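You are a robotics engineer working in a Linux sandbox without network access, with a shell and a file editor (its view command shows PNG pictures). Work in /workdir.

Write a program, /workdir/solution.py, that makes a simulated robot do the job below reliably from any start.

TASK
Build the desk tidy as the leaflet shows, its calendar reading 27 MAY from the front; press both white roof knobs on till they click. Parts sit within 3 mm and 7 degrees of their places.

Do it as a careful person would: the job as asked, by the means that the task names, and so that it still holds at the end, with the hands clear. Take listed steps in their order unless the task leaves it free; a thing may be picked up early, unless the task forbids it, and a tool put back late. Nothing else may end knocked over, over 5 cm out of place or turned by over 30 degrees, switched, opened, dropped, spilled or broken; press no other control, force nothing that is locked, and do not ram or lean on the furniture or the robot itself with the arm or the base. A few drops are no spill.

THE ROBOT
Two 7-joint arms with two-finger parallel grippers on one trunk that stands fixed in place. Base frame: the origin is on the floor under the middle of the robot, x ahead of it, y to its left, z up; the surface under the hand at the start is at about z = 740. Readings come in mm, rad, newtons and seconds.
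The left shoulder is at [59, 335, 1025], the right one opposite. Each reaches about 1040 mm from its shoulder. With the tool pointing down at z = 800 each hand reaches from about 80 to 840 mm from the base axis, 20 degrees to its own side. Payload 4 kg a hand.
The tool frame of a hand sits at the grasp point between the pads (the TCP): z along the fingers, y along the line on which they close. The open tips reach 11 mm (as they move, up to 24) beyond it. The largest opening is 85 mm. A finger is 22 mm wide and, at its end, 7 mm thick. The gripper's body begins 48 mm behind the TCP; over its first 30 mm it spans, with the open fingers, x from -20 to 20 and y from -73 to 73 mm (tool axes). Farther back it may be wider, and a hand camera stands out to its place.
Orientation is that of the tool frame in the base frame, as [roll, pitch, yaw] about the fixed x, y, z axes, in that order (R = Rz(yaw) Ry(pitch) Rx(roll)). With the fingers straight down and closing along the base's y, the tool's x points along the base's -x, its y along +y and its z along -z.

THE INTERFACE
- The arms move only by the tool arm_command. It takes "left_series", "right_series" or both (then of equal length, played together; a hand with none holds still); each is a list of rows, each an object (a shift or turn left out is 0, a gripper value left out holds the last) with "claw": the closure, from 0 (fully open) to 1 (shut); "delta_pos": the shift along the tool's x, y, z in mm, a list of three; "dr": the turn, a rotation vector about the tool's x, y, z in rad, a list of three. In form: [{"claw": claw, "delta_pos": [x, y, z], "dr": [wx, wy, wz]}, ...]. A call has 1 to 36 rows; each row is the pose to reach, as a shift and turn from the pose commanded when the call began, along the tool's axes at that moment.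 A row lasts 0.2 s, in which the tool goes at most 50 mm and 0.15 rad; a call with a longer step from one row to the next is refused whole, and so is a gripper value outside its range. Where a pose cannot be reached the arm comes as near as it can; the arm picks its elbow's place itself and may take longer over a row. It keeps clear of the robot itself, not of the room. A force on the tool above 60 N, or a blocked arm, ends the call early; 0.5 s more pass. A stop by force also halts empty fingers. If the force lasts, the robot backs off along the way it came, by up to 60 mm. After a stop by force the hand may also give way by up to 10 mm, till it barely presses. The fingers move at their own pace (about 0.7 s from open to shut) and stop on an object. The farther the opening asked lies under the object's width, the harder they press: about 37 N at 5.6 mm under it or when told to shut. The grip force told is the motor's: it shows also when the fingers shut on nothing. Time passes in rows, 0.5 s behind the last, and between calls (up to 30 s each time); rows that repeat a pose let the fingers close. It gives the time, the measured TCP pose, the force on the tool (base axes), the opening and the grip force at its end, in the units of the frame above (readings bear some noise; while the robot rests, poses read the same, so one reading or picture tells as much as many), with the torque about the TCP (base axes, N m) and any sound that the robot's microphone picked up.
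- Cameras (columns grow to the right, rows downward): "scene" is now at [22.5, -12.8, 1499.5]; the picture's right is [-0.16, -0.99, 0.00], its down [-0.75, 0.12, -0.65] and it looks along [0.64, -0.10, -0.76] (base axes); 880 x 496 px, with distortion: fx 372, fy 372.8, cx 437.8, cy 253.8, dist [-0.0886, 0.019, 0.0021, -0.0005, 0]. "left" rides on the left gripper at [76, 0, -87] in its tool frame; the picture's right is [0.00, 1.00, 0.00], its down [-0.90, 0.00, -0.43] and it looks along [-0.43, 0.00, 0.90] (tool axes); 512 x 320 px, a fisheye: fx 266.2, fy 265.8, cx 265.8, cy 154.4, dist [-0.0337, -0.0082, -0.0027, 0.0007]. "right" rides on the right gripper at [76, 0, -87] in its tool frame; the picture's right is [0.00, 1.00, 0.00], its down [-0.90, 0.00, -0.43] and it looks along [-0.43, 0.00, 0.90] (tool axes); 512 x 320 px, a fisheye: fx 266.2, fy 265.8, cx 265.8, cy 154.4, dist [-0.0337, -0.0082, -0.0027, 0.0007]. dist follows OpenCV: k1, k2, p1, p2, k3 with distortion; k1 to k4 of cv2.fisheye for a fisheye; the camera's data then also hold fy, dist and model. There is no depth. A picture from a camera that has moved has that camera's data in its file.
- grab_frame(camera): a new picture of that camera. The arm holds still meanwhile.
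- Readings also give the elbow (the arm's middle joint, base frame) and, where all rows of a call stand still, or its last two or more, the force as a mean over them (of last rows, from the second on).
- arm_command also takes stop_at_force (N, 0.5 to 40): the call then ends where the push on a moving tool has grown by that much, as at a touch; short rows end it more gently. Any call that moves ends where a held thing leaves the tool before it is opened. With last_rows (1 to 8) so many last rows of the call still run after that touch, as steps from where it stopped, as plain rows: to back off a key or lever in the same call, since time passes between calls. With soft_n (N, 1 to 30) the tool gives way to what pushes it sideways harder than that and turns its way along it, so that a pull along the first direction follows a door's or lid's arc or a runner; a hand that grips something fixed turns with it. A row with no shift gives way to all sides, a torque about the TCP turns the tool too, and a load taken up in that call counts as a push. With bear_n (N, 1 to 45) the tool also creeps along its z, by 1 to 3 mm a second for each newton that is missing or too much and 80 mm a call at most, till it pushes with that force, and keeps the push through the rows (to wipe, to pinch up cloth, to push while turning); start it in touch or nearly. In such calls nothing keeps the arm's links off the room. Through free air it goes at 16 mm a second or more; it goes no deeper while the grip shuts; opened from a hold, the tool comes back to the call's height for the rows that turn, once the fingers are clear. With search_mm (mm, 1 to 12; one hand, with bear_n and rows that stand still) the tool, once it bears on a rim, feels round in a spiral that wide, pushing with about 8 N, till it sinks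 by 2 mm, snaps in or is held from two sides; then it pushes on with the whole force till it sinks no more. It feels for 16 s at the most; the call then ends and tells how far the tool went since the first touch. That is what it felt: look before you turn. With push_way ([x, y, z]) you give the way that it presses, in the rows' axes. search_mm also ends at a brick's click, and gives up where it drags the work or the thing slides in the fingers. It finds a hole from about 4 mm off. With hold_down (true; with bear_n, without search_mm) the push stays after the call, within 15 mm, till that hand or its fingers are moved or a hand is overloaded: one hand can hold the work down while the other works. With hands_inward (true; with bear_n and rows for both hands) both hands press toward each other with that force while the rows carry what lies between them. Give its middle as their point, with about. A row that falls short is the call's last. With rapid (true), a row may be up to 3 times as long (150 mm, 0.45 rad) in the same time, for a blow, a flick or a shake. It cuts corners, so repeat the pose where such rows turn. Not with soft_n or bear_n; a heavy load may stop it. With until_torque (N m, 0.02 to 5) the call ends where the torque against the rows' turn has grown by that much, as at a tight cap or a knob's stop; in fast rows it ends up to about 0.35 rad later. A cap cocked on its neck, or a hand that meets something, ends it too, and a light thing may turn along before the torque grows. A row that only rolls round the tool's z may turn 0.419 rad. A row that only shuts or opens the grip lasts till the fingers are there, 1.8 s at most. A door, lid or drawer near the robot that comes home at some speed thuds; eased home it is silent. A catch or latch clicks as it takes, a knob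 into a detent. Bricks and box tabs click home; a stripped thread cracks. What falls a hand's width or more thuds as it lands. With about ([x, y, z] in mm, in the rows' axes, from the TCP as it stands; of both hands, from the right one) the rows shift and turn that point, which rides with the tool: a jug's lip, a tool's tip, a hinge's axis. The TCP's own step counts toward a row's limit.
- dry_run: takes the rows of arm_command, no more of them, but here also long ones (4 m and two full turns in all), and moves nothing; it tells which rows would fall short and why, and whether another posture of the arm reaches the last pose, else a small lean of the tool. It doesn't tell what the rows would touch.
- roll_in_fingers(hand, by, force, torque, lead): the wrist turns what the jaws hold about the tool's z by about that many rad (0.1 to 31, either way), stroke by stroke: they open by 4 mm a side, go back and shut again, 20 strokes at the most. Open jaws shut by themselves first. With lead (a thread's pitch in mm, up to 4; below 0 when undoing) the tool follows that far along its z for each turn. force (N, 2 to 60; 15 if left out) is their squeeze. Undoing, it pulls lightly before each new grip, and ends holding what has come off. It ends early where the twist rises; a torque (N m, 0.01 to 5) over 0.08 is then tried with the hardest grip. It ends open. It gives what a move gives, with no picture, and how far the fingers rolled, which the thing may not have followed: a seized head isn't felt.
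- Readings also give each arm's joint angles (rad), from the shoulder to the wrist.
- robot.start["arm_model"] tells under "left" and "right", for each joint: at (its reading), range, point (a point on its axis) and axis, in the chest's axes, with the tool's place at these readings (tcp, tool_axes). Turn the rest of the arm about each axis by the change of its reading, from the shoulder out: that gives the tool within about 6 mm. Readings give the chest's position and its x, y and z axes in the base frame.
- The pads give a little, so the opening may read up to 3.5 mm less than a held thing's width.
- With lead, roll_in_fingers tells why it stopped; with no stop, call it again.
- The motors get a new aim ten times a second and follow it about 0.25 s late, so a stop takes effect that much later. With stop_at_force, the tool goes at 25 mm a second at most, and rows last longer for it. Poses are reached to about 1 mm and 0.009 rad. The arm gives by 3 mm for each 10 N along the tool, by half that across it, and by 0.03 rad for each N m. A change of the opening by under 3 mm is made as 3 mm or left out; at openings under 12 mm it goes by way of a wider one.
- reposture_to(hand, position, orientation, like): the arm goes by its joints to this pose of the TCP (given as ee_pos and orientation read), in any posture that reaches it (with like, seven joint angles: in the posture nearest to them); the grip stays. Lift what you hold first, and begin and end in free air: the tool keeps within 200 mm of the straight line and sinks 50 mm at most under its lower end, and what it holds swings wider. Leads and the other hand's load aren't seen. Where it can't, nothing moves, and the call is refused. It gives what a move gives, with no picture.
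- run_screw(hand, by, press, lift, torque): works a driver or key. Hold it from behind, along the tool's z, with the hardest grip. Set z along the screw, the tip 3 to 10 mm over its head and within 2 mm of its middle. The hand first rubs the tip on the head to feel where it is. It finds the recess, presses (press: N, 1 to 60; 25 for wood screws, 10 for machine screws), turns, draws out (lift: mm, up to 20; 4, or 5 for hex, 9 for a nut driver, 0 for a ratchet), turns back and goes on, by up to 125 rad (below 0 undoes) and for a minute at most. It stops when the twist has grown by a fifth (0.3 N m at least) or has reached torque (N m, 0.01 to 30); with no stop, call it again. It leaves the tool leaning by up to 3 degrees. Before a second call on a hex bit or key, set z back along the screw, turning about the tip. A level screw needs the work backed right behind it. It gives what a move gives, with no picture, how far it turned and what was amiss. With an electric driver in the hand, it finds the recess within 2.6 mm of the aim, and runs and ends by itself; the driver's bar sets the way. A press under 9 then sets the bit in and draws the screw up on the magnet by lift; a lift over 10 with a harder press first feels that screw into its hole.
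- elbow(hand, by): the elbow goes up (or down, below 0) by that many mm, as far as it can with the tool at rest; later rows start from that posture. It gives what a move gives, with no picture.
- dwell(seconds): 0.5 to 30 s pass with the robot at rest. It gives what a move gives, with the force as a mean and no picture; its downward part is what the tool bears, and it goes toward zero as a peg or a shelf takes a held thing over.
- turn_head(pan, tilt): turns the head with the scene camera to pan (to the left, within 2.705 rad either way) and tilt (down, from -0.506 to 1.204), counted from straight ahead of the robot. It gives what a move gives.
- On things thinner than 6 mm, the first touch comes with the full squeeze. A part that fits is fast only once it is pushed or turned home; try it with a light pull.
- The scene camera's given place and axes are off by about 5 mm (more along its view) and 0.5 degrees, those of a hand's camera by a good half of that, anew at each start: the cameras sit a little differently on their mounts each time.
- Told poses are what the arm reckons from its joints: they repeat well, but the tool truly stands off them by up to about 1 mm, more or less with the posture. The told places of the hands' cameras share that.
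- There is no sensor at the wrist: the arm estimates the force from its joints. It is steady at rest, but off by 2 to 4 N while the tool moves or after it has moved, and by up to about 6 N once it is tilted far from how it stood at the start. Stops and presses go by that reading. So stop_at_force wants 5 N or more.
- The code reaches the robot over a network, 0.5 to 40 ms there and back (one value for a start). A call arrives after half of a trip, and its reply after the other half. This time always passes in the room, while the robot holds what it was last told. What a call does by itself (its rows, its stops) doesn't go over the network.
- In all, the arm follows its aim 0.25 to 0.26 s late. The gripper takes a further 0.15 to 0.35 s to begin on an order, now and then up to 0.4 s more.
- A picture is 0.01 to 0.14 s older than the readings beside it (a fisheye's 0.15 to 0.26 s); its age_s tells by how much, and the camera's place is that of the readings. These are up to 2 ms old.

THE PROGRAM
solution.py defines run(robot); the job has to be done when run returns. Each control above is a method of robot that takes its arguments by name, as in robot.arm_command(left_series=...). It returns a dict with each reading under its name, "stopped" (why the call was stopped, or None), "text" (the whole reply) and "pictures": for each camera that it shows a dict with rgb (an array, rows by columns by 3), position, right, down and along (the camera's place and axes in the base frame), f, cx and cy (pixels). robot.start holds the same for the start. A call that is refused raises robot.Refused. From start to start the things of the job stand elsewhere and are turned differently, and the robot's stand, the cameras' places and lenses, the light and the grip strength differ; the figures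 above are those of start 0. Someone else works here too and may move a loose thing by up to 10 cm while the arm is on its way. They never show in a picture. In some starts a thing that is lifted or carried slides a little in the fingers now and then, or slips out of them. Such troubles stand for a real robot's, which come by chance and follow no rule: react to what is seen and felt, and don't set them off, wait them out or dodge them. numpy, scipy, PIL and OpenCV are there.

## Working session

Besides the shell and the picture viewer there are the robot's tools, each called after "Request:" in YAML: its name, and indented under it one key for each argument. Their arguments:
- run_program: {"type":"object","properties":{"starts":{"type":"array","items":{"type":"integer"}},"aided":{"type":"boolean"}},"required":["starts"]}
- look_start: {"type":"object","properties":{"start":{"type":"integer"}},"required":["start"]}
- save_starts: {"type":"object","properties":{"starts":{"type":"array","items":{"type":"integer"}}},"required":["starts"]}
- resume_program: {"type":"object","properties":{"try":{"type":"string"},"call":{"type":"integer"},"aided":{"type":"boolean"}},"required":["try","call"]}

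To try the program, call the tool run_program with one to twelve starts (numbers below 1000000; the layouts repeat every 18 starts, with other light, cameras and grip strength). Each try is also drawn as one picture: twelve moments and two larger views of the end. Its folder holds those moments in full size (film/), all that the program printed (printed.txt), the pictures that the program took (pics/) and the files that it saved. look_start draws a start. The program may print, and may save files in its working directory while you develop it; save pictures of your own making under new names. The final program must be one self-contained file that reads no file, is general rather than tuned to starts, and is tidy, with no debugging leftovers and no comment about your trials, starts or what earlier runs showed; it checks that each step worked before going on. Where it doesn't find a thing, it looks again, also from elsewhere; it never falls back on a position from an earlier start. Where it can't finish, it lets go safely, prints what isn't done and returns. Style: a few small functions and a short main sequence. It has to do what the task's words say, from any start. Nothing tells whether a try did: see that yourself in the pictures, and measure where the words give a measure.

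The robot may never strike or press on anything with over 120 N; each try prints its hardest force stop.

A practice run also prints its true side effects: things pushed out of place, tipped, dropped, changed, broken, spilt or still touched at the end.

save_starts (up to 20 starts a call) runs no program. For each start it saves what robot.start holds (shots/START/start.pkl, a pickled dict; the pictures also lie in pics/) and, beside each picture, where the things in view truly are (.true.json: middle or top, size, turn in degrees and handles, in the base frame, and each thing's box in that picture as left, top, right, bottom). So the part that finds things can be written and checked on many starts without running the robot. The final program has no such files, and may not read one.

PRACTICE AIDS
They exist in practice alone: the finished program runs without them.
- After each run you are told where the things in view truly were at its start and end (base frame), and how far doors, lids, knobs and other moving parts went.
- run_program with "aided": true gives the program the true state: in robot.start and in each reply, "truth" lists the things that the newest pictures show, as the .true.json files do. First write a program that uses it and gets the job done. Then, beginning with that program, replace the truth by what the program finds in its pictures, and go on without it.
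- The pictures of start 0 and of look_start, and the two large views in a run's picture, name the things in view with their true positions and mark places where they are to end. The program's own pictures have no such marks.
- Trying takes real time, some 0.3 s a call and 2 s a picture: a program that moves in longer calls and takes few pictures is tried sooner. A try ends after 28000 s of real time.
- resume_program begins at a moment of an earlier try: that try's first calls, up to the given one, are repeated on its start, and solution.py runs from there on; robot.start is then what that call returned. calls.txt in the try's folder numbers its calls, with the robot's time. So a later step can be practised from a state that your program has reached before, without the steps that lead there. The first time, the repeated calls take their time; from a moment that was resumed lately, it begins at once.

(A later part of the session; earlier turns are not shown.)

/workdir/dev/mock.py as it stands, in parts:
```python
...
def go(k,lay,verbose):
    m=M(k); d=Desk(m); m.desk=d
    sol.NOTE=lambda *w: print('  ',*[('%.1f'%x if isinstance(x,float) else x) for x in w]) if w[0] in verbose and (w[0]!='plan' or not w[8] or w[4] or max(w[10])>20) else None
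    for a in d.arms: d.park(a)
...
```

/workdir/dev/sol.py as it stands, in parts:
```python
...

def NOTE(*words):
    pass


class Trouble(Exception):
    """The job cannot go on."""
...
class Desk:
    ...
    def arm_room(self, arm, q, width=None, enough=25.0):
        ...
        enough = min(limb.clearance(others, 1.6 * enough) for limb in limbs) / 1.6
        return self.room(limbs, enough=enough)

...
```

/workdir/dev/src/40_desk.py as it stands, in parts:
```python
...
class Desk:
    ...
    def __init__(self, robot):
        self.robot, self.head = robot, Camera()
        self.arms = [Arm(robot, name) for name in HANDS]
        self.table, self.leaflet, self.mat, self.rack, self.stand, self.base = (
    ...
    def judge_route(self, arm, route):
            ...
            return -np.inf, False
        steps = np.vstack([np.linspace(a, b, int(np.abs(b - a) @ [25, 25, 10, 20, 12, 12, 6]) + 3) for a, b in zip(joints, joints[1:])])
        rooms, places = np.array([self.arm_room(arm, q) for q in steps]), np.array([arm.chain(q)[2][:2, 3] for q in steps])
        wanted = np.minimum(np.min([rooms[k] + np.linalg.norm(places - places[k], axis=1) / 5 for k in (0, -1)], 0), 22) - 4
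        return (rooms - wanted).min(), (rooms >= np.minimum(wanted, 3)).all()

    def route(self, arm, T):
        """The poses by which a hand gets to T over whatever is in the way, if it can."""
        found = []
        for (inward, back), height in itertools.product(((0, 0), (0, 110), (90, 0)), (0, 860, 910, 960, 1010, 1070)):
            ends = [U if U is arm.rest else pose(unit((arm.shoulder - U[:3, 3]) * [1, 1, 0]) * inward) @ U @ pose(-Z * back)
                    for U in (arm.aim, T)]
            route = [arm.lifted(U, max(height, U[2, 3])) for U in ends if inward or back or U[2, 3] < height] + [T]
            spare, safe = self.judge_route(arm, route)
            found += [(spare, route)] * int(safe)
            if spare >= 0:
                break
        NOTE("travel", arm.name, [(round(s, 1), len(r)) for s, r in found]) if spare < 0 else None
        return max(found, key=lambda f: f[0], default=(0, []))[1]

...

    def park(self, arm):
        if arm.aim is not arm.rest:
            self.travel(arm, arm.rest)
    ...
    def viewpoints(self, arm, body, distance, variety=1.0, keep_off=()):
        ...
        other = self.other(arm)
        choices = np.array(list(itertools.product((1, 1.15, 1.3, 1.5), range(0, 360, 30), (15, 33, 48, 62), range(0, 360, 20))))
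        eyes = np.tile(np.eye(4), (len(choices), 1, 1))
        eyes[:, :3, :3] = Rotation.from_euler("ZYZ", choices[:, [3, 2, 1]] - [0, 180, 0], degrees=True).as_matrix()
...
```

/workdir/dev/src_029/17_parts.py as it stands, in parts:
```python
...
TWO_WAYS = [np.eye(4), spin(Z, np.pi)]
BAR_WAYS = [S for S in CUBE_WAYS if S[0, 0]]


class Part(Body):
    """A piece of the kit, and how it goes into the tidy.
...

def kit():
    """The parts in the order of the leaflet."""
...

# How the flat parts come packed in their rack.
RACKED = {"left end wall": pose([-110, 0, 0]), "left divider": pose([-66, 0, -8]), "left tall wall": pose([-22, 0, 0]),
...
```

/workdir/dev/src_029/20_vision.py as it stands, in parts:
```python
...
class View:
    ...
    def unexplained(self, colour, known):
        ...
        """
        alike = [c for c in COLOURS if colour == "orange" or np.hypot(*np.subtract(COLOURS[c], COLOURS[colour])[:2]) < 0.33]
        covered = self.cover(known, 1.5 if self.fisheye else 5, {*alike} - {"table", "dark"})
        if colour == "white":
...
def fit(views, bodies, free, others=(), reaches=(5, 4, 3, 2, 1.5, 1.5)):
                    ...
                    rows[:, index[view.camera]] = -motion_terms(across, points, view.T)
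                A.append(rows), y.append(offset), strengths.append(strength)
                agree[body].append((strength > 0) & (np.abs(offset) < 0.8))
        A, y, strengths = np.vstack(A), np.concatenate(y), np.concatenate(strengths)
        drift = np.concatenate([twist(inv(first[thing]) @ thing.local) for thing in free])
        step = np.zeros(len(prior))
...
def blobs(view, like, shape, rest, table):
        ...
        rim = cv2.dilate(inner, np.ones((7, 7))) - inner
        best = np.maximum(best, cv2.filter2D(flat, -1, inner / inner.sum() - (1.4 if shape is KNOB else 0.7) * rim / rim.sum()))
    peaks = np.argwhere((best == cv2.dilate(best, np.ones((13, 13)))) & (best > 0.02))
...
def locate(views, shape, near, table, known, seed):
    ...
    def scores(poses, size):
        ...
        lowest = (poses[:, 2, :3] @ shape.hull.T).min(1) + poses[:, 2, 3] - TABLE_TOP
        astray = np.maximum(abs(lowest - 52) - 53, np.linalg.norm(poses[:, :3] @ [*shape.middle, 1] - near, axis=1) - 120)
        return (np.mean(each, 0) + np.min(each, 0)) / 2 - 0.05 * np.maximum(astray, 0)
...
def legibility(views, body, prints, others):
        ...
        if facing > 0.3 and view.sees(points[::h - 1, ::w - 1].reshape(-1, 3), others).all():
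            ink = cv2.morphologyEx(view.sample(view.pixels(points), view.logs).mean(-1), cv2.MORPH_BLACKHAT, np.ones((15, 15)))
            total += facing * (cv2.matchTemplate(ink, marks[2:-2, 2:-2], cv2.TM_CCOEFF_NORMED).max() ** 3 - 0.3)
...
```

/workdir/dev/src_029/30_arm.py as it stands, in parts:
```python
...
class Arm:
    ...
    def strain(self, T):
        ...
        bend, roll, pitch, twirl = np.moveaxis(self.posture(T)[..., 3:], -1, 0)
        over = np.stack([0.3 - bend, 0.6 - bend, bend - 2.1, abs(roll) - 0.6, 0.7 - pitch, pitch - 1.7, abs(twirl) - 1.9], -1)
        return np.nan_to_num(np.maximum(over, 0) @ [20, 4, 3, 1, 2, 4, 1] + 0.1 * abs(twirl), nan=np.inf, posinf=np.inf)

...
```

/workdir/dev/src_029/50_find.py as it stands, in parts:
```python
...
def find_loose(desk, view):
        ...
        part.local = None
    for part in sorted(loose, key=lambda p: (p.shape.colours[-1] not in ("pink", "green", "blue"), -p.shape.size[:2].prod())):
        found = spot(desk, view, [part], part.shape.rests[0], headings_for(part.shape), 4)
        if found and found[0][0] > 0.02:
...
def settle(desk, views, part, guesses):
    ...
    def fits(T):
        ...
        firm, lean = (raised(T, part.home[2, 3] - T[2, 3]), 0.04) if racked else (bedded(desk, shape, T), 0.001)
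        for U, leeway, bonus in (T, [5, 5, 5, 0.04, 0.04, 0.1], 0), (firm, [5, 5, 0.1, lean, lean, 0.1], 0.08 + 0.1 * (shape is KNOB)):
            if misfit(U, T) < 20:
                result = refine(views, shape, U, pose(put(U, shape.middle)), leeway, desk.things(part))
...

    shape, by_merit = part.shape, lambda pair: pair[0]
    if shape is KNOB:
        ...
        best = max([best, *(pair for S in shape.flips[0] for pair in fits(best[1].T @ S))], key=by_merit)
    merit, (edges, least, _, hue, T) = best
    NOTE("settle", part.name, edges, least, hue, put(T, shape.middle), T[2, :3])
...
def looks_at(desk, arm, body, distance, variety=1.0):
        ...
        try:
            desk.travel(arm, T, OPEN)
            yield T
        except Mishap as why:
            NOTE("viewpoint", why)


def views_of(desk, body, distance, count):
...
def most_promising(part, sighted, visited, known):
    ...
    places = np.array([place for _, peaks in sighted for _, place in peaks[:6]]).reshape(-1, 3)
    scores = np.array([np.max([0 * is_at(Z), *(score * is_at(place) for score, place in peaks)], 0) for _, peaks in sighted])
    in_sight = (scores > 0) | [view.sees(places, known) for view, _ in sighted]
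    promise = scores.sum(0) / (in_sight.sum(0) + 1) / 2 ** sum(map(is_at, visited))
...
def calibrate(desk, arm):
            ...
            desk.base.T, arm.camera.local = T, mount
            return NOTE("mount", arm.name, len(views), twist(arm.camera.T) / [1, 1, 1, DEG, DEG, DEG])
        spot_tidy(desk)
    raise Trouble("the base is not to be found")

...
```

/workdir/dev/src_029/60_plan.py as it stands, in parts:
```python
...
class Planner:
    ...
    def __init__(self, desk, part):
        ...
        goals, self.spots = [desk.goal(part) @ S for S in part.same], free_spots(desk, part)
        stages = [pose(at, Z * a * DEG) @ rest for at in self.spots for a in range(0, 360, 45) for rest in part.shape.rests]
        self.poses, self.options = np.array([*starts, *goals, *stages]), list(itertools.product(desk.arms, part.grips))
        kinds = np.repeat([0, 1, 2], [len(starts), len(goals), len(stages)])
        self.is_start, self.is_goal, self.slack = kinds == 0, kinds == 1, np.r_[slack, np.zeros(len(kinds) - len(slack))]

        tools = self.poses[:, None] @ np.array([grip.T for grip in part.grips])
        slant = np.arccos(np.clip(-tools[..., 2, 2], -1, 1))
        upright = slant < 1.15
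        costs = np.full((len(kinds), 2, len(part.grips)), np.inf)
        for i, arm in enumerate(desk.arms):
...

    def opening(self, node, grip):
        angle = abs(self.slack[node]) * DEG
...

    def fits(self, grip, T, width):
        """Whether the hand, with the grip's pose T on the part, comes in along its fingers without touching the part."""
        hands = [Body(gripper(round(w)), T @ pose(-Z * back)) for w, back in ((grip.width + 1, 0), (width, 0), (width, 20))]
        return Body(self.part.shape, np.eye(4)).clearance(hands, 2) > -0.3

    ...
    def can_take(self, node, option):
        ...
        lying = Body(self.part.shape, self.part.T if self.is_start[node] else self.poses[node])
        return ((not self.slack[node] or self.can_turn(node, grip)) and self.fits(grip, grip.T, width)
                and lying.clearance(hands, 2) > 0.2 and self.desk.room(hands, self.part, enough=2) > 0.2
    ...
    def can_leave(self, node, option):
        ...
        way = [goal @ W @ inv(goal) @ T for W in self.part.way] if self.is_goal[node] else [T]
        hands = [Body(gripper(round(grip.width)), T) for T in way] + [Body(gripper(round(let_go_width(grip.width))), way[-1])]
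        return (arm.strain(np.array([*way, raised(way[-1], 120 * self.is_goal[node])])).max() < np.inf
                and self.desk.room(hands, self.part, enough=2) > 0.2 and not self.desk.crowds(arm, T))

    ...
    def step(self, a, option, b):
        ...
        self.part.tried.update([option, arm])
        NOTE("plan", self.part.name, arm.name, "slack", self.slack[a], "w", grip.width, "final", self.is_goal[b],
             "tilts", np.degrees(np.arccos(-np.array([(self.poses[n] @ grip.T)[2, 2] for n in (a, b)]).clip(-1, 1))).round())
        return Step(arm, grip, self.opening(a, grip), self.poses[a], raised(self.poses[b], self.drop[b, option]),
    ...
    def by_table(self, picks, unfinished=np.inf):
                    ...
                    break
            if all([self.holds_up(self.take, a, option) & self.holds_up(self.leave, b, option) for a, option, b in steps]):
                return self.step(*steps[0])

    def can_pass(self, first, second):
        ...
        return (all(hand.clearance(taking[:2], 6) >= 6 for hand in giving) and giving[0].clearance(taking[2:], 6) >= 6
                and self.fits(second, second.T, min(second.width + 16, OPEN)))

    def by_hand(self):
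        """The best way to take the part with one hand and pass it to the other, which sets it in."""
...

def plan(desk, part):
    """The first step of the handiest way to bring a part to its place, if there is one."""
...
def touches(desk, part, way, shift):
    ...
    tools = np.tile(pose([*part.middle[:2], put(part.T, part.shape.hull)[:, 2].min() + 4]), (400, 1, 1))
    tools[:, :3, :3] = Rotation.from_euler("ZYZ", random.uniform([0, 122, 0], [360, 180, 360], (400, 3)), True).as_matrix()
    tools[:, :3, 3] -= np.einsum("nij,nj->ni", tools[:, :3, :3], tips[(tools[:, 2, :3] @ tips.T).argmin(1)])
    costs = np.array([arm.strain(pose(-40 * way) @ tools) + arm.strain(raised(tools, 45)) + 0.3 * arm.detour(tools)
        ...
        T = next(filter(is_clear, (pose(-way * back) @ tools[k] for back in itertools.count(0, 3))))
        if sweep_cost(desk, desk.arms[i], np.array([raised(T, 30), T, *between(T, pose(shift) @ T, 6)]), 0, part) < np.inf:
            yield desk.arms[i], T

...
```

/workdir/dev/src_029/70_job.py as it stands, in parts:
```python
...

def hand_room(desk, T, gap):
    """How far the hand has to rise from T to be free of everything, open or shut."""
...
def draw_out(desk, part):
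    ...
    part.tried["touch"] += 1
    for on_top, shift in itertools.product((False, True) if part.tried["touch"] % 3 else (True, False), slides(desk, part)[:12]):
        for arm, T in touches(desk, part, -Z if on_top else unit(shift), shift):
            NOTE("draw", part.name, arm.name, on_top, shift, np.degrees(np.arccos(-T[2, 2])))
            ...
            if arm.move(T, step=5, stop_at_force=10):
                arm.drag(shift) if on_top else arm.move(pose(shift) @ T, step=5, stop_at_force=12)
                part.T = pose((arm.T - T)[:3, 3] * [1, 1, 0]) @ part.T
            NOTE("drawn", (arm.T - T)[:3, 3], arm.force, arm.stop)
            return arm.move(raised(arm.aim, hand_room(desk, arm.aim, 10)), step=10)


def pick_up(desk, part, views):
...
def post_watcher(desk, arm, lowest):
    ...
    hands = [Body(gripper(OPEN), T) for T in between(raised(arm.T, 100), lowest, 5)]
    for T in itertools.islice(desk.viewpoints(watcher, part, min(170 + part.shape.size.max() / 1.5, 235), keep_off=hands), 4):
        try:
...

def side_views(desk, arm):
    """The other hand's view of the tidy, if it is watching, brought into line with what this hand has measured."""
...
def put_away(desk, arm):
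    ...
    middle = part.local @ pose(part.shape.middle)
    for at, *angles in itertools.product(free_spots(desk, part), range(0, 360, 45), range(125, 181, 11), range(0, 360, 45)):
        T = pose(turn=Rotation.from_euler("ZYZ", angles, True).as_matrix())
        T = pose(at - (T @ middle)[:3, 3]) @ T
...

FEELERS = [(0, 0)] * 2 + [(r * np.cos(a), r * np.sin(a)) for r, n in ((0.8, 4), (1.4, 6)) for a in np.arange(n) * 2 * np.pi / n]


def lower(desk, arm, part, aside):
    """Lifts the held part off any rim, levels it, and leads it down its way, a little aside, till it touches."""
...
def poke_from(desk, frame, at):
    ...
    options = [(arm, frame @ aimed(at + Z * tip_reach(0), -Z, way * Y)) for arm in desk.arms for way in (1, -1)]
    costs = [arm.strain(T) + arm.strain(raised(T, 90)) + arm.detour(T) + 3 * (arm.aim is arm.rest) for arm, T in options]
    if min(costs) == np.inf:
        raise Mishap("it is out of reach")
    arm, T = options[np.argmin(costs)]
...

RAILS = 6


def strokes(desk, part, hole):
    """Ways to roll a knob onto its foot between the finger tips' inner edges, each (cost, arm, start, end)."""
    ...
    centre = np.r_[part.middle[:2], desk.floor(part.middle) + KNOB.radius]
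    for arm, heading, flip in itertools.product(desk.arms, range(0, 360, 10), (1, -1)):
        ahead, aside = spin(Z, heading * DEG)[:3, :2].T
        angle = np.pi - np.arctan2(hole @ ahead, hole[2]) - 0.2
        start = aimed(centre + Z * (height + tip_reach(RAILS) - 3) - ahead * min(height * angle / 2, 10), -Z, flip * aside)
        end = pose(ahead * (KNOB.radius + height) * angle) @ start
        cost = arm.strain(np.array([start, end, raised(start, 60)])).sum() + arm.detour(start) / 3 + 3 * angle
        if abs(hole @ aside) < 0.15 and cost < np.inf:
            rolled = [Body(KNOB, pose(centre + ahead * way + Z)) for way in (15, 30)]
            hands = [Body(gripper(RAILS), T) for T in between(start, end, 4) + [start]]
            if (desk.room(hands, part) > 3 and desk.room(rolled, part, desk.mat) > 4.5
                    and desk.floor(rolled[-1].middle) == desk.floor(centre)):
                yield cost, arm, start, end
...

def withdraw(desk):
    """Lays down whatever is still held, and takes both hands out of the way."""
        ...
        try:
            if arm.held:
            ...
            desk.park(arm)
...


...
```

```bash
cd /workdir/dev; python - <<'E'
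from ed import *
# ---- parts
between('17_parts.py','def kit():','# How the flat parts come packed','''def frame_parts():
    """The walls, panels and dividers, which slot into the base and into each other."""
    wall_holds = [g for x in (0, -57, 57) for g in grips([x, 0, 54], Y, 6, (0, 15, 30, 40, 50), cost=abs(x) / 30)]
    panel_holds = grips([-6, 0, 52], Y, 6, (0, 15)) + grips([-6, 0, 58], Y, 6, (0, 15, 30), cost=1)
    divider_holds = grips(53 * Z, X, 6) + grips(58 * Z, X, 6, cost=1)
    return [
        Part("back wall", BACK_WALL, pose(24 * Y), wall_holds, TWO_WAYS),
        *(Part(f"{n} tall wall", tall_wall(s), pose([40.5 * s, -1, 0]), grips(64 * Z, X, 6)) for n, s in SIDES),
        *(Part(f"{n} end wall", END_WALL, pose([108.5 * s, -1, 0]), grips(52 * Z, X, 6)) for n, s in SIDES),
        *(Part(f"{n} front panel", FRONT_PANEL, pose([80.5 * s, -26, 0], Z * np.pi * (s < 0)), panel_holds)
          for n, s in SIDES),
        *(Part(f"{n} divider", DIVIDER, pose([74.5 * s, -1, 0]), divider_holds, TWO_WAYS) for n, s in SIDES)]


def bay_parts():
    """The drawer, the shelf and the month bars, which come down in front of their places and are pushed back."""
    past_ledges = [rolled(2, 28, 7, -31.5), rolled(2, 22, 7, -31.5), rolled(-0.8, 22, 7, -31.5),
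                   pose([-0.8, 0, 22]), pose([0, 0, 15]), pose()]
    return [
        Part("drawer", DRAWER, pose(-8.5 * Y), grips([0, -17.5, 4], X, 63, (15, 25, 35), play=0),
             way=[pose(-28 * Y) @ W for W in past_ledges], push=1.5),
        Part("shelf", SHELF, pose([0, -9, 26]), grips([0, 11.45, 19], Y, 5.9, (0,)),
             way=[pose([0, -6, 42], 20 * DEG * Y) @ pose(-3 * Z), pose([0, -6, 38]), pose([0, -6, 0])], push=1.5),
        Part("green bar", bar("green"), pose([0, -6.5, 38]), grips(Z * -4, Y, 12, (0, 15)), BAR_WAYS,
             way=[pose(-21 * Y)], push=5.5, on="shelf"),
        Part("blue bar", bar("blue"), pose([0, -18.5, 38]), grips(Z * -0.3, Y, 12, (0, 15)), BAR_WAYS,
             way=[pose(-12.5 * Y)], push=5.5, on="shelf"),
        Part("white bar", bar("white"), pose([0, -30.5, 38]), grips(Z * 1.5, Y, 12, (0,)),
             way=[pose([0, -2.5, 5])], push=5.5, on="shelf",
             prints=[printed("MAY", 6, -Y), printed("JUNE", 6, Z, Y), printed("JULY", 6, Y)])]


def top_parts():
    """The day cubes, the roof, its knobs and the flower."""
    cube_holds = grips(Z * 2, Y, 36, (0, 15))
    roof_holds = grips(Z * -4, Y, 58, (0, 15, 30)) + grips(Z * 1.5, Y, 58, (0, 15), cost=1.5)
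    knob_holds = grips(-5.8 * Z, Y, 16.7, (0, 15, 30, 42, 50, 55, 58))
    return [
        Part("pink cube", cube("pink"), pose([-18.5, -19, 62]), cube_holds, on="shelf",
             way=[pose([4, -1, 50]), pose([4, -1, 4]), pose([-0.3, -1, 4]), pose([-0.3, -1, 0])],
             prints=[printed("2", 18, -Y), printed("0", 18, Z, Y), printed("1", 18, -X), printed("3", 18, X),
                     printed("4", 18, Y)]),
        Part("cream cube", cube("cream"), pose([18.5, -19, 62]), cube_holds, on="shelf", way=[pose([0, -1, 0])],
             prints=[printed("7", 18, -Y), printed("6", 18, Z, Y), printed("0", 18, -X), printed("1", 18, X),
                     printed("2", 18, Y), printed("8", 18, -Z, -Y)]),
        Part("roof", ROOF, pose([0, -10, 84]), roof_holds, TWO_WAYS),
        *(Part(f"{n} knob", KNOB, pose([40.5 * s, -10, 97.3]), knob_holds, ALL_ROUND, on="roof") for n, s in SIDES),
        Part("flower", flower(), pose([0, -10, 90]), grips(20 * Z, Y, 6), TWO_WAYS, on="roof")]


def kit():
    """The parts in the order of the leaflet."""
    return frame_parts() + bay_parts() + top_parts()


''')
sub('17_parts.py','BAR_WAYS = [S for S in CUBE_WAYS if S[0, 0]]\n','BAR_WAYS = [S for S in CUBE_WAYS if S[0, 0]]\nALL_ROUND = [spin(Z, a * DEG) for a in range(0, 360, 30)]\nSIDES = [("left", -1), ("right", 1)]\n')
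# ---- vision
sub('20_vision.py','''        alike = [c for c in COLOURS if colour == "orange" or np.hypot(*np.subtract(COLOURS[c], COLOURS[colour])[:2]) < 0.33]
        covered = self.cover(known, 1.5 if self.fisheye else 5, {*alike} - {"table", "dark"})''','''        gaps = {c: np.hypot(*np.subtract(hue, COLOURS[colour])[:2]) for c, hue in COLOURS.items()}
        alike = {c for c in COLOURS if colour == "orange" or gaps[c] < 0.33}
        covered = self.cover(known, 1.5 if self.fisheye else 5, alike - {"table", "dark"})''')
sub('20_vision.py','''        best = np.maximum(best, cv2.filter2D(flat, -1, inner / inner.sum() - (1.4 if shape is KNOB else 0.7) * rim / rim.sum()))''','''        kernel = inner / inner.sum() - (1.4 if shape is KNOB else 0.7) * rim / rim.sum()
        best = np.maximum(best, cv2.filter2D(flat, -1, kernel))''')
sub('20_vision.py','''        astray = np.maximum(abs(lowest - 52) - 53, np.linalg.norm(poses[:, :3] @ [*shape.middle, 1] - near, axis=1) - 120)''','''        distance = np.linalg.norm(poses[:, :3] @ [*shape.middle, 1] - near, axis=1)
        astray = np.maximum(abs(lowest - 52) - 53, distance - 120)''')
sub('20_vision.py','''            ink = cv2.morphologyEx(view.sample(view.pixels(points), view.logs).mean(-1), cv2.MORPH_BLACKHAT, np.ones((15, 15)))''','''            shade = view.sample(view.pixels(points), view.logs).mean(-1)
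            ink = cv2.morphologyEx(shade, cv2.MORPH_BLACKHAT, np.ones((15, 15)))''')
sub('20_vision.py','''                A.append(rows), y.append(offset), strengths.append(strength)
''','''                A.append(rows)
                y.append(offset)
                strengths.append(strength)
''')
# ---- arm
sub('30_arm.py','''        over = np.stack([0.3 - bend, 0.6 - bend, bend - 2.1, abs(roll) - 0.6, 0.7 - pitch, pitch - 1.7, abs(twirl) - 1.9], -1)
        return np.nan_to_num(np.maximum(over, 0) @ [20, 4, 3, 1, 2, 4, 1] + 0.1 * abs(twirl), nan=np.inf, posinf=np.inf)''','''        over = [0.3 - bend, 0.6 - bend, bend - 2.1, abs(roll) - 0.6, 0.7 - pitch, pitch - 1.7, abs(twirl) - 1.9]
        cost = np.maximum(np.stack(over, -1), 0) @ [20, 4, 3, 1, 2, 4, 1] + 0.1 * abs(twirl)
        return np.nan_to_num(cost, nan=np.inf, posinf=np.inf)''')
# ---- desk
sub('40_desk.py','''        self.robot, self.head = robot, Camera()
''','''        self.robot, self.head, self.head_turn = robot, Camera(), np.eye(3)
''')
between('40_desk.py','        steps = np.vstack([np.linspace(a, b','        return (rooms - wanted)','''        counts = (np.abs(np.diff(joints, axis=0)) @ [25, 25, 10, 20, 12, 12, 6]).astype(int) + 3
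        steps = np.vstack([np.linspace(a, b, count) for a, b, count in zip(joints, joints[1:], counts)])
        rooms = np.array([self.arm_room(arm, q) for q in steps])
        places = np.array([arm.chain(q)[2][:2, 3] for q in steps])
        ramps = [rooms[end] + np.linalg.norm(places - places[end], axis=1) / 5 for end in (0, -1)]
        wanted = np.minimum(np.min(ramps, 0), 22) - 4
''')
between('40_desk.py','        found = []\n        for (inward, back)','            route = [arm.lifted','''        def drawn_back(U, inward, back):
            return pose(unit((arm.shoulder - U[:3, 3]) * [1, 1, 0]) * inward) @ U @ pose(-Z * back)

        found = []
        for (inward, back), height in itertools.product(((0, 0), (0, 110), (90, 0)), (0, 860, 910, 960, 1010, 1070)):
            ends = [U if U is arm.rest else drawn_back(U, inward, back) for U in (arm.aim, T)]
''')
sub('40_desk.py','''            found += [(spare, route)] * int(safe)
            if spare >= 0:
                break
        NOTE("travel", arm.name, [(round(s, 1), len(r)) for s, r in found]) if spare < 0 else None
''','''            if safe:
                found.append((spare, route))
            if spare >= 0:
                break
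        NOTE("travel", arm.name, spare, [(round(float(s), 1), len(r)) for s, r in found])
''')
sub('40_desk.py','''        choices = np.array(list(itertools.product((1, 1.15, 1.3, 1.5), range(0, 360, 30), (15, 33, 48, 62), range(0, 360, 20))))
''','''        ranges, bearings, slants, rolls = (1, 1.15, 1.3, 1.5), range(0, 360, 20), (15, 33, 48, 62), range(0, 360, 30)
        choices = np.array(list(itertools.product(ranges, rolls, slants, bearings)))
''')
# ---- find
sub('50_find.py','''    for part in sorted(loose, key=lambda p: (p.shape.colours[-1] not in ("pink", "green", "blue"), -p.shape.size[:2].prod())):
''','''    loose.sort(key=lambda p: (p.shape.colours[-1] not in ("pink", "green", "blue"), -p.shape.size[:2].prod()))
    for part in loose:
''')
sub('50_find.py','''        for U, leeway, bonus in (T, [5, 5, 5, 0.04, 0.04, 0.1], 0), (firm, [5, 5, 0.1, lean, lean, 0.1], 0.08 + 0.1 * (shape is KNOB)):
''','''        for U, leeway, bonus in ((T, [5, 5, 5, 0.04, 0.04, 0.1], 0),
                                 (firm, [5, 5, 0.1, lean, lean, 0.1], 0.08 + 0.1 * (shape is KNOB))):
''')
between('50_find.py','    shape, by_merit = part.shape','    merit, (edges, least','''    def best_of(poses, *rivals):
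        return max([*rivals, *(pair for T in poses for pair in fits(T))], key=lambda pair: pair[0])

    shape = part.shape
    if shape is KNOB:
        views, guesses = [view.shadowless() for view in views], [pose(T[:3, 3], Z * heading(T)) for T in guesses]
    best = best_of(guesses)
    if 0.35 * (shape is not KNOB) < best[1].edges < 0.8:
        best = best_of([best[1].T @ pose(4 * kick) for kick in np.r_[AXES, -AXES]], best)
    if best[1].edges > 0.35 and not part.is_racked(best[1].T):
        best = best_of([best[1].T @ S for S in shape.flips[0]], best)
''')
sub('50_find.py','''    scores = np.array([np.max([0 * is_at(Z), *(score * is_at(place) for score, place in peaks)], 0) for _, peaks in sighted])
''','''    scores = np.array([np.max([np.zeros(len(places)), *(score * is_at(place) for score, place in peaks)], 0)
                       for _, peaks in sighted])
''')
sub('50_find.py','''        try:
            desk.travel(arm, T, OPEN)
            yield T
        except Mishap as why:
            NOTE("viewpoint", why)
''','''        if desk.reaches(arm, T):
            yield T
''')
sub('40_desk.py','''    def park(self, arm):
''','''    def reaches(self, arm, T):
        """Tries to take the open hand to a viewpoint; tells whether it got there."""
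        try:
            self.travel(arm, T, OPEN)
        except Mishap:
            NOTE("viewpoint", arm.name, arm.stop)
            return False
        return True

    def park(self, arm):
''')
sub('50_find.py','''            return NOTE("mount", arm.name, len(views), twist(arm.camera.T) / [1, 1, 1, DEG, DEG, DEG])
''','''            NOTE("mount", arm.name, len(views), twist(arm.camera.T) / [1, 1, 1, DEG, DEG, DEG])
            return
''')
# ---- plan
sub('60_plan.py','''        stages = [pose(at, Z * a * DEG) @ rest for at in self.spots for a in range(0, 360, 45) for rest in part.shape.rests]
''','''        stages = [pose(at, Z * a * DEG) @ rest
                  for at, a, rest in itertools.product(self.spots, range(0, 360, 45), part.shape.rests)]
''')
sub('60_plan.py','''        self.is_start, self.is_goal, self.slack = kinds == 0, kinds == 1, np.r_[slack, np.zeros(len(kinds) - len(slack))]

        tools = self.poses[:, None] @ np.array([grip.T for grip in part.grips])
''','''        self.is_start, self.is_goal = kinds == 0, kinds == 1
        self.slack = np.r_[slack, np.zeros(len(kinds) - len(slack))]

        costs = self.costs(fees)
        lowest = np.stack([(self.poses[:, 2, :3] @ put(grip.T, gripper(round(grip.width)).hull).T).min(1)
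                           for grip in part.grips] * 2, 1) + self.poses[:, 2, 3:] - TABLE_TOP
        self.drop = np.maximum(1.5 - lowest, 0) * ~self.is_goal[:, None]
        is_hold = np.tile(np.arange(len(part.grips)) < len(part.holds), 2)
        self.take = np.where(~self.is_goal[:, None] & (self.drop < 1.2), costs, np.inf)
        self.leave = np.where(np.where(self.is_goal[:, None], is_hold, ~self.is_start[:, None] & (self.drop < 8)),
                              costs + self.drop / 2, np.inf)

    def costs(self, fees):
        """How awkward each option is at each pose; those that have been tried cost more."""
        desk, part = self.desk, self.part
        tools = self.poses[:, None] @ np.array([grip.T for grip in part.grips])
''')
between('60_plan.py','        costs = np.full((len(kinds), 2','    def opening(self','''        costs, lift = np.full((len(self.poses), 2, len(part.grips)), np.inf), max(desk.lift(part), 70)
        for i, arm in enumerate(desk.arms):
            T, start = tools[upright], self.is_start[np.nonzero(upright)[0]]
            costs[:, i][upright] = (arm.strain(T) + arm.strain(raised(T, lift)) + 2 * slant[upright] ** 2
                                    + start * (0.3 * arm.detour(T) + 2 * (arm.aim is arm.rest)))
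        costs = costs.reshape(len(self.poses), -1) + [grip.cost for _, grip in self.options]
        costs[self.is_start] += np.c_[list(fees)] + [2 * part.tried[option] + part.tried[arm] / 2
                                                     for option, (arm, _) in enumerate(self.options)]
        return costs

''')
sub('60_plan.py','''        """Whether the hand, with the grip's pose T on the part, comes in along its fingers without touching the part."""
        hands = [Body(gripper(round(w)), T @ pose(-Z * back)) for w, back in ((grip.width + 1, 0), (width, 0), (width, 20))]
''','''        """Whether the hand comes in along its fingers to a grip without touching the part."""
        hands = [Body(gripper(round(w)), grip.T @ pose(-Z * back))
                 for w, back in ((grip.width + 1, 0), (width, 0), (width, 20))]
''')
sub('60_plan.py','def fits(self, grip, T, width):','def fits(self, grip, width):')
sub('60_plan.py','self.fits(grip, grip.T, width)','self.fits(grip, width)')
sub('60_plan.py','self.fits(second, second.T, min','self.fits(second, min')
sub('60_plan.py','''        hands = [Body(gripper(round(grip.width)), T) for T in way] + [Body(gripper(round(let_go_width(grip.width))), way[-1])]
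''','''        hands = [Body(gripper(round(grip.width)), T) for T in way]
        hands.append(Body(gripper(round(let_go_width(grip.width))), way[-1]))
''')
sub('60_plan.py','''self.is_goal[b],
             "tilts", np.degrees(np.arccos(-np.array([(self.poses[n] @ grip.T)[2, 2] for n in (a, b)]).clip(-1, 1))).round())''','''self.is_goal[b], "tilts", np.degrees(np.arccos(-np.array([(self.poses[n] @ grip.T)[2, 2] for n in (a, b)]).clip(-1, 1))).round())''')
sub('60_plan.py','''            if all([self.holds_up(self.take, a, option) & self.holds_up(self.leave, b, option) for a, option, b in steps]):
''','''            if all([self.holds_up(self.take, a, o) & self.holds_up(self.leave, b, o) for a, o, b in steps]):
''')
between('60_plan.py','    def by_hand(self):','def plan(desk, part):','''    def can_meet(self, T, *options):
        """Whether both arms have room to hold the part at a pose in the air."""
        limbs = [arm.limbs(np.nan_to_num(arm.posture(T @ grip.T))) for arm, grip in options]
        return (self.desk.room([limbs[0][2], limbs[1][2]], self.part) > 20
                and all(link.clearance(limbs[1 - k], 30) >= 30 for k in (0, 1) for link in limbs[k][:2]))

    def by_hand(self):
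        """The best way to take the part with one hand and pass it to the other, which sets it in."""
        def strain(arm, grip):
            tools = airs @ grip.T
            return arm.strain(tools) + arm.strain(tools @ pose(-Z * BACK_OFF)) + 3 * tools[:, 2, 2]

        angles = list(itertools.product(range(0, 360, 30), range(0, 181, 45), range(0, 360, 45)))
        airs = np.array([pose(at + 170 * Z, R) @ pose(-self.part.shape.middle)
                         for at in self.spots for R in Rotation.from_euler("ZYZ", angles, True).as_matrix()])
        takes, leaves = self.take[self.is_start], np.where(self.is_goal[:, None], self.leave, np.inf)
        firsts, seconds = (np.flatnonzero(table.min(0) < np.inf) for table in (takes, leaves))
        strains = {o: strain(*self.options[o]) for o in {*firsts, *seconds}}
        pairs = sorted((takes[:, o].min() + leaves[:, p].min() + (strains[o] + strains[p]).min(), o, p)
                       for o, p in itertools.product(firsts, seconds) if self.options[o][0] is not self.options[p][0]
                       and self.options[o][1].T[:3, 2] @ self.options[p][1].T[:3, 2] < 0.4)
        for cost, o, p in pairs:
            a, b, total = takes[:, o].argmin(), leaves[:, p].argmin(), strains[o] + strains[p]
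            if (cost < np.inf and self.holds_up(self.take, a, o) and self.holds_up(self.leave, b, p)
                    and self.can_pass(self.options[o][1], self.options[p][1])):
                for i in np.argsort(total)[:12]:
                    if total[i] < np.inf and self.can_meet(airs[i], self.options[o], self.options[p]):
                        NOTE("handover", cost, airs[i][:3, 3])
                        then = self.step(b, p, b)._replace(take=airs[i])
                        return self.step(a, o, a)._replace(leave=airs[i], then=then)


''')
sub('60_plan.py','''    tools[:, :3, :3] = Rotation.from_euler("ZYZ", random.uniform([0, 122, 0], [360, 180, 360], (400, 3)), True).as_matrix()
''','''    angles = random.uniform([0, 122, 0], [360, 180, 360], (400, 3))
    tools[:, :3, :3] = Rotation.from_euler("ZYZ", angles, True).as_matrix()
''')
sub('60_plan.py','''        if sweep_cost(desk, desk.arms[i], np.array([raised(T, 30), T, *between(T, pose(shift) @ T, 6)]), 0, part) < np.inf:
''','''        path = np.array([raised(T, 30), T, *between(T, pose(shift) @ T, 6)])
        if sweep_cost(desk, desk.arms[i], path, 0, part) < np.inf:
''')
# ---- job
sub('70_job.py','''    for on_top, shift in itertools.product((False, True) if part.tried["touch"] % 3 else (True, False), slides(desk, part)[:12]):
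''','''    manners = (False, True) if part.tried["touch"] % 3 else (True, False)
    for on_top, shift in itertools.product(manners, slides(desk, part)[:12]):
''')
sub('70_job.py','''                arm.drag(shift) if on_top else arm.move(pose(shift) @ T, step=5, stop_at_force=12)
''','''                if on_top:
                    arm.drag(shift)
                else:
                    arm.move(pose(shift) @ T, step=5, stop_at_force=12)
''')
sub('70_job.py','''            return arm.move(raised(arm.aim, hand_room(desk, arm.aim, 10)), step=10)
''','''            arm.move(raised(arm.aim, hand_room(desk, arm.aim, 10)), step=10)
            return
''')
between('70_job.py','    for T in itertools.islice(desk.viewpoints(watcher','def side_views','''    choices = desk.viewpoints(watcher, part, min(170 + part.shape.size.max() / 1.5, 235), keep_off=hands)
    if not any(desk.reaches(watcher, T) for T in itertools.islice(choices, 4)):
        desk.park(watcher)


''')
sub('70_job.py','''    for at, *angles in itertools.product(free_spots(desk, part), range(0, 360, 45), range(125, 181, 11), range(0, 360, 45)):
''','''    eighths = range(0, 360, 45)
    for at, *angles in itertools.product(free_spots(desk, part), eighths, range(125, 181, 11), eighths):
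''')
sub('70_job.py','''FEELERS = [(0, 0)] * 2 + [(r * np.cos(a), r * np.sin(a)) for r, n in ((0.8, 4), (1.4, 6)) for a in np.arange(n) * 2 * np.pi / n]


''','')
sub('70_job.py','''RAILS = 6


''','')
sub('70_job.py','''def hand_room(desk, T, gap):''','''# The shifts by which a part that meets a rim is tried again, and the opening at which the fingers roll a knob.
FEELERS = [(0, 0)] * 2 + [(r * np.cos(a), r * np.sin(a))
                          for r, n in ((0.8, 4), (1.4, 6)) for a in np.arange(n) * 2 * np.pi / n]
RAILS = 6


def hand_room(desk, T, gap):''')
sub('70_job.py','''    costs = [arm.strain(T) + arm.strain(raised(T, 90)) + arm.detour(T) + 3 * (arm.aim is arm.rest) for arm, T in options]
''','''    costs = [arm.strain(T) + arm.strain(raised(T, 90)) + arm.detour(T) + 3 * (arm.aim is arm.rest)
             for arm, T in options]
''')
sub('70_job.py','''    for arm, heading, flip in itertools.product(desk.arms, range(0, 360, 10), (1, -1)):
        ahead, aside = spin(Z, heading * DEG)[:3, :2].T
''','''    for arm, bearing, flip in itertools.product(desk.arms, range(0, 360, 10), (1, -1)):
        ahead, aside = spin(Z, bearing * DEG)[:3, :2].T
''')
sub('70_job.py','''        start = aimed(centre + Z * (height + tip_reach(RAILS) - 3) - ahead * min(height * angle / 2, 10), -Z, flip * aside)
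''','''        lead = ahead * min(height * angle / 2, 10)
        start = aimed(centre + Z * (height + tip_reach(RAILS) - 3) - lead, -Z, flip * aside)
''')
sub('70_job.py','''            rolled = [Body(KNOB, pose(centre + ahead * way + Z)) for way in (15, 30)]
''','''            track = [Body(KNOB, pose(centre + ahead * way + Z)) for way in (15, 30)]
''')
sub('70_job.py','''desk.room(rolled, part, desk.mat) > 4.5
                    and desk.floor(rolled[-1].middle)''','''desk.room(track, part, desk.mat) > 4.5
                    and desk.floor(track[-1].middle)''')
E
grep -n ") and arm\.\(move\|feel\)" src/*.py; awk 'length>120 && !/NOTE/{print FILENAME":"FNR":"$0}' src/*.py; cat ed.py
```

```text
src/70_job.py:45:        if arm.move(tools[0], step=5, stop_at_force=10) and arm.move(*tools, step=5, stop_at_force=12):
src/70_job.py:87:    arm.move(raised(T, 12), step=6) and arm.move(raised(T, rise), step=20)
src/70_job.py:164:    arm.move(raised(T, 10), step=5, stop_at_force=10) and arm.feel(raised(T, -0.5), force=7)
src/70_job.py:280:    arm.move(start, step=5, stop_at_force=10) and arm.feel(end, force=8)
src/70_job.py:332:        arm.move(start, step=3, stop_at_force=15) and arm.move(end, end, step=3, stop_at_force=15)
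def P(f): return f if f[0]=='/' else '/workdir/dev/'+('src/' if f[0].isdigit() else '')+f
def sub(f,a,b,n=1):
    s=open(P(f)).read()
    if a not in s: return print('NOT FOUND',f,a[:70])
    open(P(f),'w').write(s.replace(a,b,n))
def between(f,a,b,new):
    s=open(P(f)).read()
    if a not in s or (b and b not in s[s.index(a):]): return print('NOT FOUND',f,a[:70])
    i=s.index(a); j=s.index(b,i) if b else len(s); open(P(f),'w').write(s[:i]+new+s[j:])
```

```bash
cd /workdir/dev; python - <<'E'
import re
p='src/70_job.py'; s=open(p).read()
s,n=re.subn(r'(?m)^( +)(arm\.move\(.*?\)) and (arm\.(?:move|feel)\(.*\))$',r'\1if \2:\n\1    \3',s); print(n); open(p,'w').write(s)
E
cat > strip.py <<'E'
# writes the final program: the sources less the NOTE lines
import ast,glob,re,sys
s=''.join(open(f).read() for f in sorted(glob.glob('/workdir/dev/src/*.py')))
s=s.replace('def NOTE(*words):\n    pass\n\n\n','')
s=re.sub(r'(?m)^ *NOTE\(.*\)\n','',s)
assert 'NOTE' not in s; ast.parse(s)
open(sys.argv[1],'w').write(s.rstrip('\n')+'\n')
E
cat > same.py <<'E'
# does a source replay a recorded run call for call?
import sys; sys.path.insert(0,'/workdir/dev')
from rp import *
import contextlib
def flat(x):
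    if isinstance(x,dict): return [v for k in sorted(x) for v in flat(x[k])]
    if isinstance(x,(list,tuple)): return [v for y in x for v in flat(y)]
    return [float(x)] if not isinstance(x,str) else []
class Check(Replay):
    def __getattr__(s,name):
        f=Replay.__getattr__(s,name)
        def call(**kw):
            if s.i<len(s.rec):
                a,b=flat(kw),flat(s.rec[s.i][1])
                if s.rec[s.i][0]!=name or len(a)!=len(b) or not np.allclose(a,b,atol=1e-3):
                    print('DIFF at',s.i,name,s.rec[s.i][0],file=sys.stderr); raise Stop
            return f(**kw)
        return call
m=module(sys.argv[1]); r,k=int(sys.argv[2]),int(sys.argv[3]); R=Check(r,k,1e9)
try:
    with contextlib.redirect_stdout(io.StringIO()): m.run(R)
except Stop: pass
print(r,k,'replayed',R.i,'of',len(R.rec))
E
./build.sh; python strip.py /tmp/fin.py; sed 's/self.room(limbs, enough=enough)/self.room(limbs[2:], enough=enough)/' /tmp/fin.py > /tmp/fin0.py; wc /tmp/fin.py; nproc; (timeout 560 python same.py /tmp/fin0.py 29 439 & timeout 560 python same.py /tmp/fin0.py 29 413; wait)
```

```text
4
  2439  16020 123803 /tmp/fin.py
2
29 413 replayed 547 of 1048
29 439 replayed 874 of 960DIFF at 547 arm_command arm_command
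DIFF at 874 arm_command arm_command
```

```bash
cd /workdir/dev; cat src_029/*.py > /tmp/old.py; sed -i "s/print('DIFF at',s.i,name,s.rec\[s.i\]\[0\],file=sys.stderr)/print('DIFF at',s.i,name,s.rec[s.i][0],len(a),len(b),len(a)==len(b) and np.abs(np.subtract(a,b)).max(),file=sys.stderr)/" same.py; (timeout 560 python same.py /tmp/old.py 29 439 & timeout 560 python same.py /tmp/old.py 29 413; wait)
```

```text
29 413 replayed 547 of 1048
29 439 replayed 874 of 960DIFF at 547 arm_command arm_command 43 37 False
DIFF at 874 arm_command arm_command 121 127 False
```

```bash
cd /workdir/dev; python - <<'E'
from ed import *
sub('same.py',"def flat(x):\n    if isinstance(x,dict): return [v for k in sorted(x) for v in flat(x[k])]","def flat(x):\n    if isinstance(x,dict): return [v for k in sorted(x) for v in flat(x[k][-1] if k.endswith('_series') else x[k])]")
sub('same.py',"atol=1e-3","atol=2e-2")
E
grep -c "handover" ../runs/029_*/log.txt | tr '\n' ' '; (timeout 560 python same.py /tmp/fin0.py 29 439 & timeout 560 python same.py /tmp/fin0.py 29 413; wait)
```

```text
../runs/029_start412/log.txt:1 ../runs/029_start413/log.txt:1 ../runs/029_start414/log.txt:2 ../runs/029_start415/log.txt:0 ../runs/029_start416/log.txt:1 ../runs/029_start417/log.txt:0 ../runs/029_start424/log.txt:0 ../runs/029_start426/log.txt:1 ../runs/029_start437/log.txt:1 ../runs/029_start438/log.txt:1 ../runs/029_start439/log.txt:0 ../runs/029_start441/log.txt:0 29 439 replayed 960 of 960
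29 413 replayed 1048 of 1048
```

```bash
cd /workdir/dev; python - <<'E'
from ed import *
sub('70_job.py','''        except Mishap as why:
            NOTE("MISHAP", why)''','''        except (Mishap, desk.robot.Refused) as why:
            NOTE("MISHAP", why)''')
between('70_job.py','def withdraw(desk):',None,'''def withdraw(desk):
    """Lays down whatever is still held, and takes both hands out of the way."""
    def clear(arm):
        if arm.held:
            put_away(desk, arm)
        desk.park(arm)
        return True

    for arm in sorted(desk.arms, key=lambda arm: arm.held is not None):
        persist(desk, f"{arm.name} arm", lambda: clear(arm), 4)


def take_stock(desk):
    """Finds the kit with the head's camera, and puts that right by what the hands' cameras see of the base."""
    survey(desk)
    rough = desk.base.middle
    for arm in desk.arms:
        calibrate(desk, arm)
    correct_survey(desk, (desk.base.middle - rough) * [1, 1, 0])


def run(robot):
    desk = Desk(robot)
    try:
        take_stock(desk)
        build(desk)
    except Exception as why:
        NOTE("CRASH", why)
        print("Stopped:", why)
        print("Not done:", ", ".join(part.name for part in desk.parts.values() if not part.placed))
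    withdraw(desk)
''')
sub('tail.py','''def NOTE(*words):
''','''def NOTE(*words):
    if words[0] == "travel" and words[2] >= 0:
        return
    if words[0] == "CRASH":
        words = (*words, traceback.format_exc())
''')
sub('mock.py',"if w[0] in verbose and","if w[0] in verbose and (w[0]!='travel' or w[2]<0) and")
E
grep -n "desk.travel" src/50_find.py; sed -n '/^def calibrate/,/^def correct/p' src/50_find.py
```

```text
323:            desk.travel(arm, T, OPEN)
def calibrate(desk, arm):
    """Measures the base, which may lie either way round, and how a hand's camera sits on its mount."""
    for _ in range(3):
        views, results = [], [(0, None, None)]
        for T in sorted(itertools.islice(desk.viewpoints(arm, desk.base, 240, 4), 5), key=lambda T: arm.posture(T)[6]):
            desk.travel(arm, T, OPEN)
            views.append(desk.look(arm))
        for T in (desk.base.T, turned(desk.base.T, np.pi)) if len(views) > 2 else ():
            desk.base.T = search_tidy(desk, views[0], T)
            results.append((measure_tidy(desk, views, arm.camera), desk.base.T, arm.camera.local))
            arm.camera.local = np.eye(4)
        edges, T, mount = max(results, key=lambda r: r[0])
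        if edges > 0.6:
            desk.base.T, arm.camera.local = T, mount
            NOTE("mount", arm.name, len(views), twist(arm.camera.T) / [1, 1, 1, DEG, DEG, DEG])
            return
        spot_tidy(desk)
    raise Trouble("the base is not to be found")


def correct_survey(desk, shift):
```

```bash
cd /workdir/dev; python - <<'E'
from ed import *
sub('50_find.py','''        views, results = [], [(0, None, None)]
        for T in sorted(itertools.islice(desk.viewpoints(arm, desk.base, 240, 4), 5), key=lambda T: arm.posture(T)[6]):
            desk.travel(arm, T, OPEN)
            views.append(desk.look(arm))
''','''        tour = sorted(itertools.islice(desk.viewpoints(arm, desk.base, 240, 4), 5), key=lambda T: arm.posture(T)[6])
        views, results = [desk.look(arm) for T in tour if desk.reaches(arm, T)], [(0, None, None)]
''')
E
./build.sh; python strip.py /tmp/fin.py; sed 's/self.room(limbs, enough=enough)/self.room(limbs[2:], enough=enough)/' /tmp/fin.py > /tmp/fin0.py; (timeout 560 python same.py /tmp/fin0.py 29 414 & timeout 560 python same.py /tmp/fin0.py 29 441; wait)
```

```text
29 414 replayed 981 of 981
29 441 replayed 975 of 975
```

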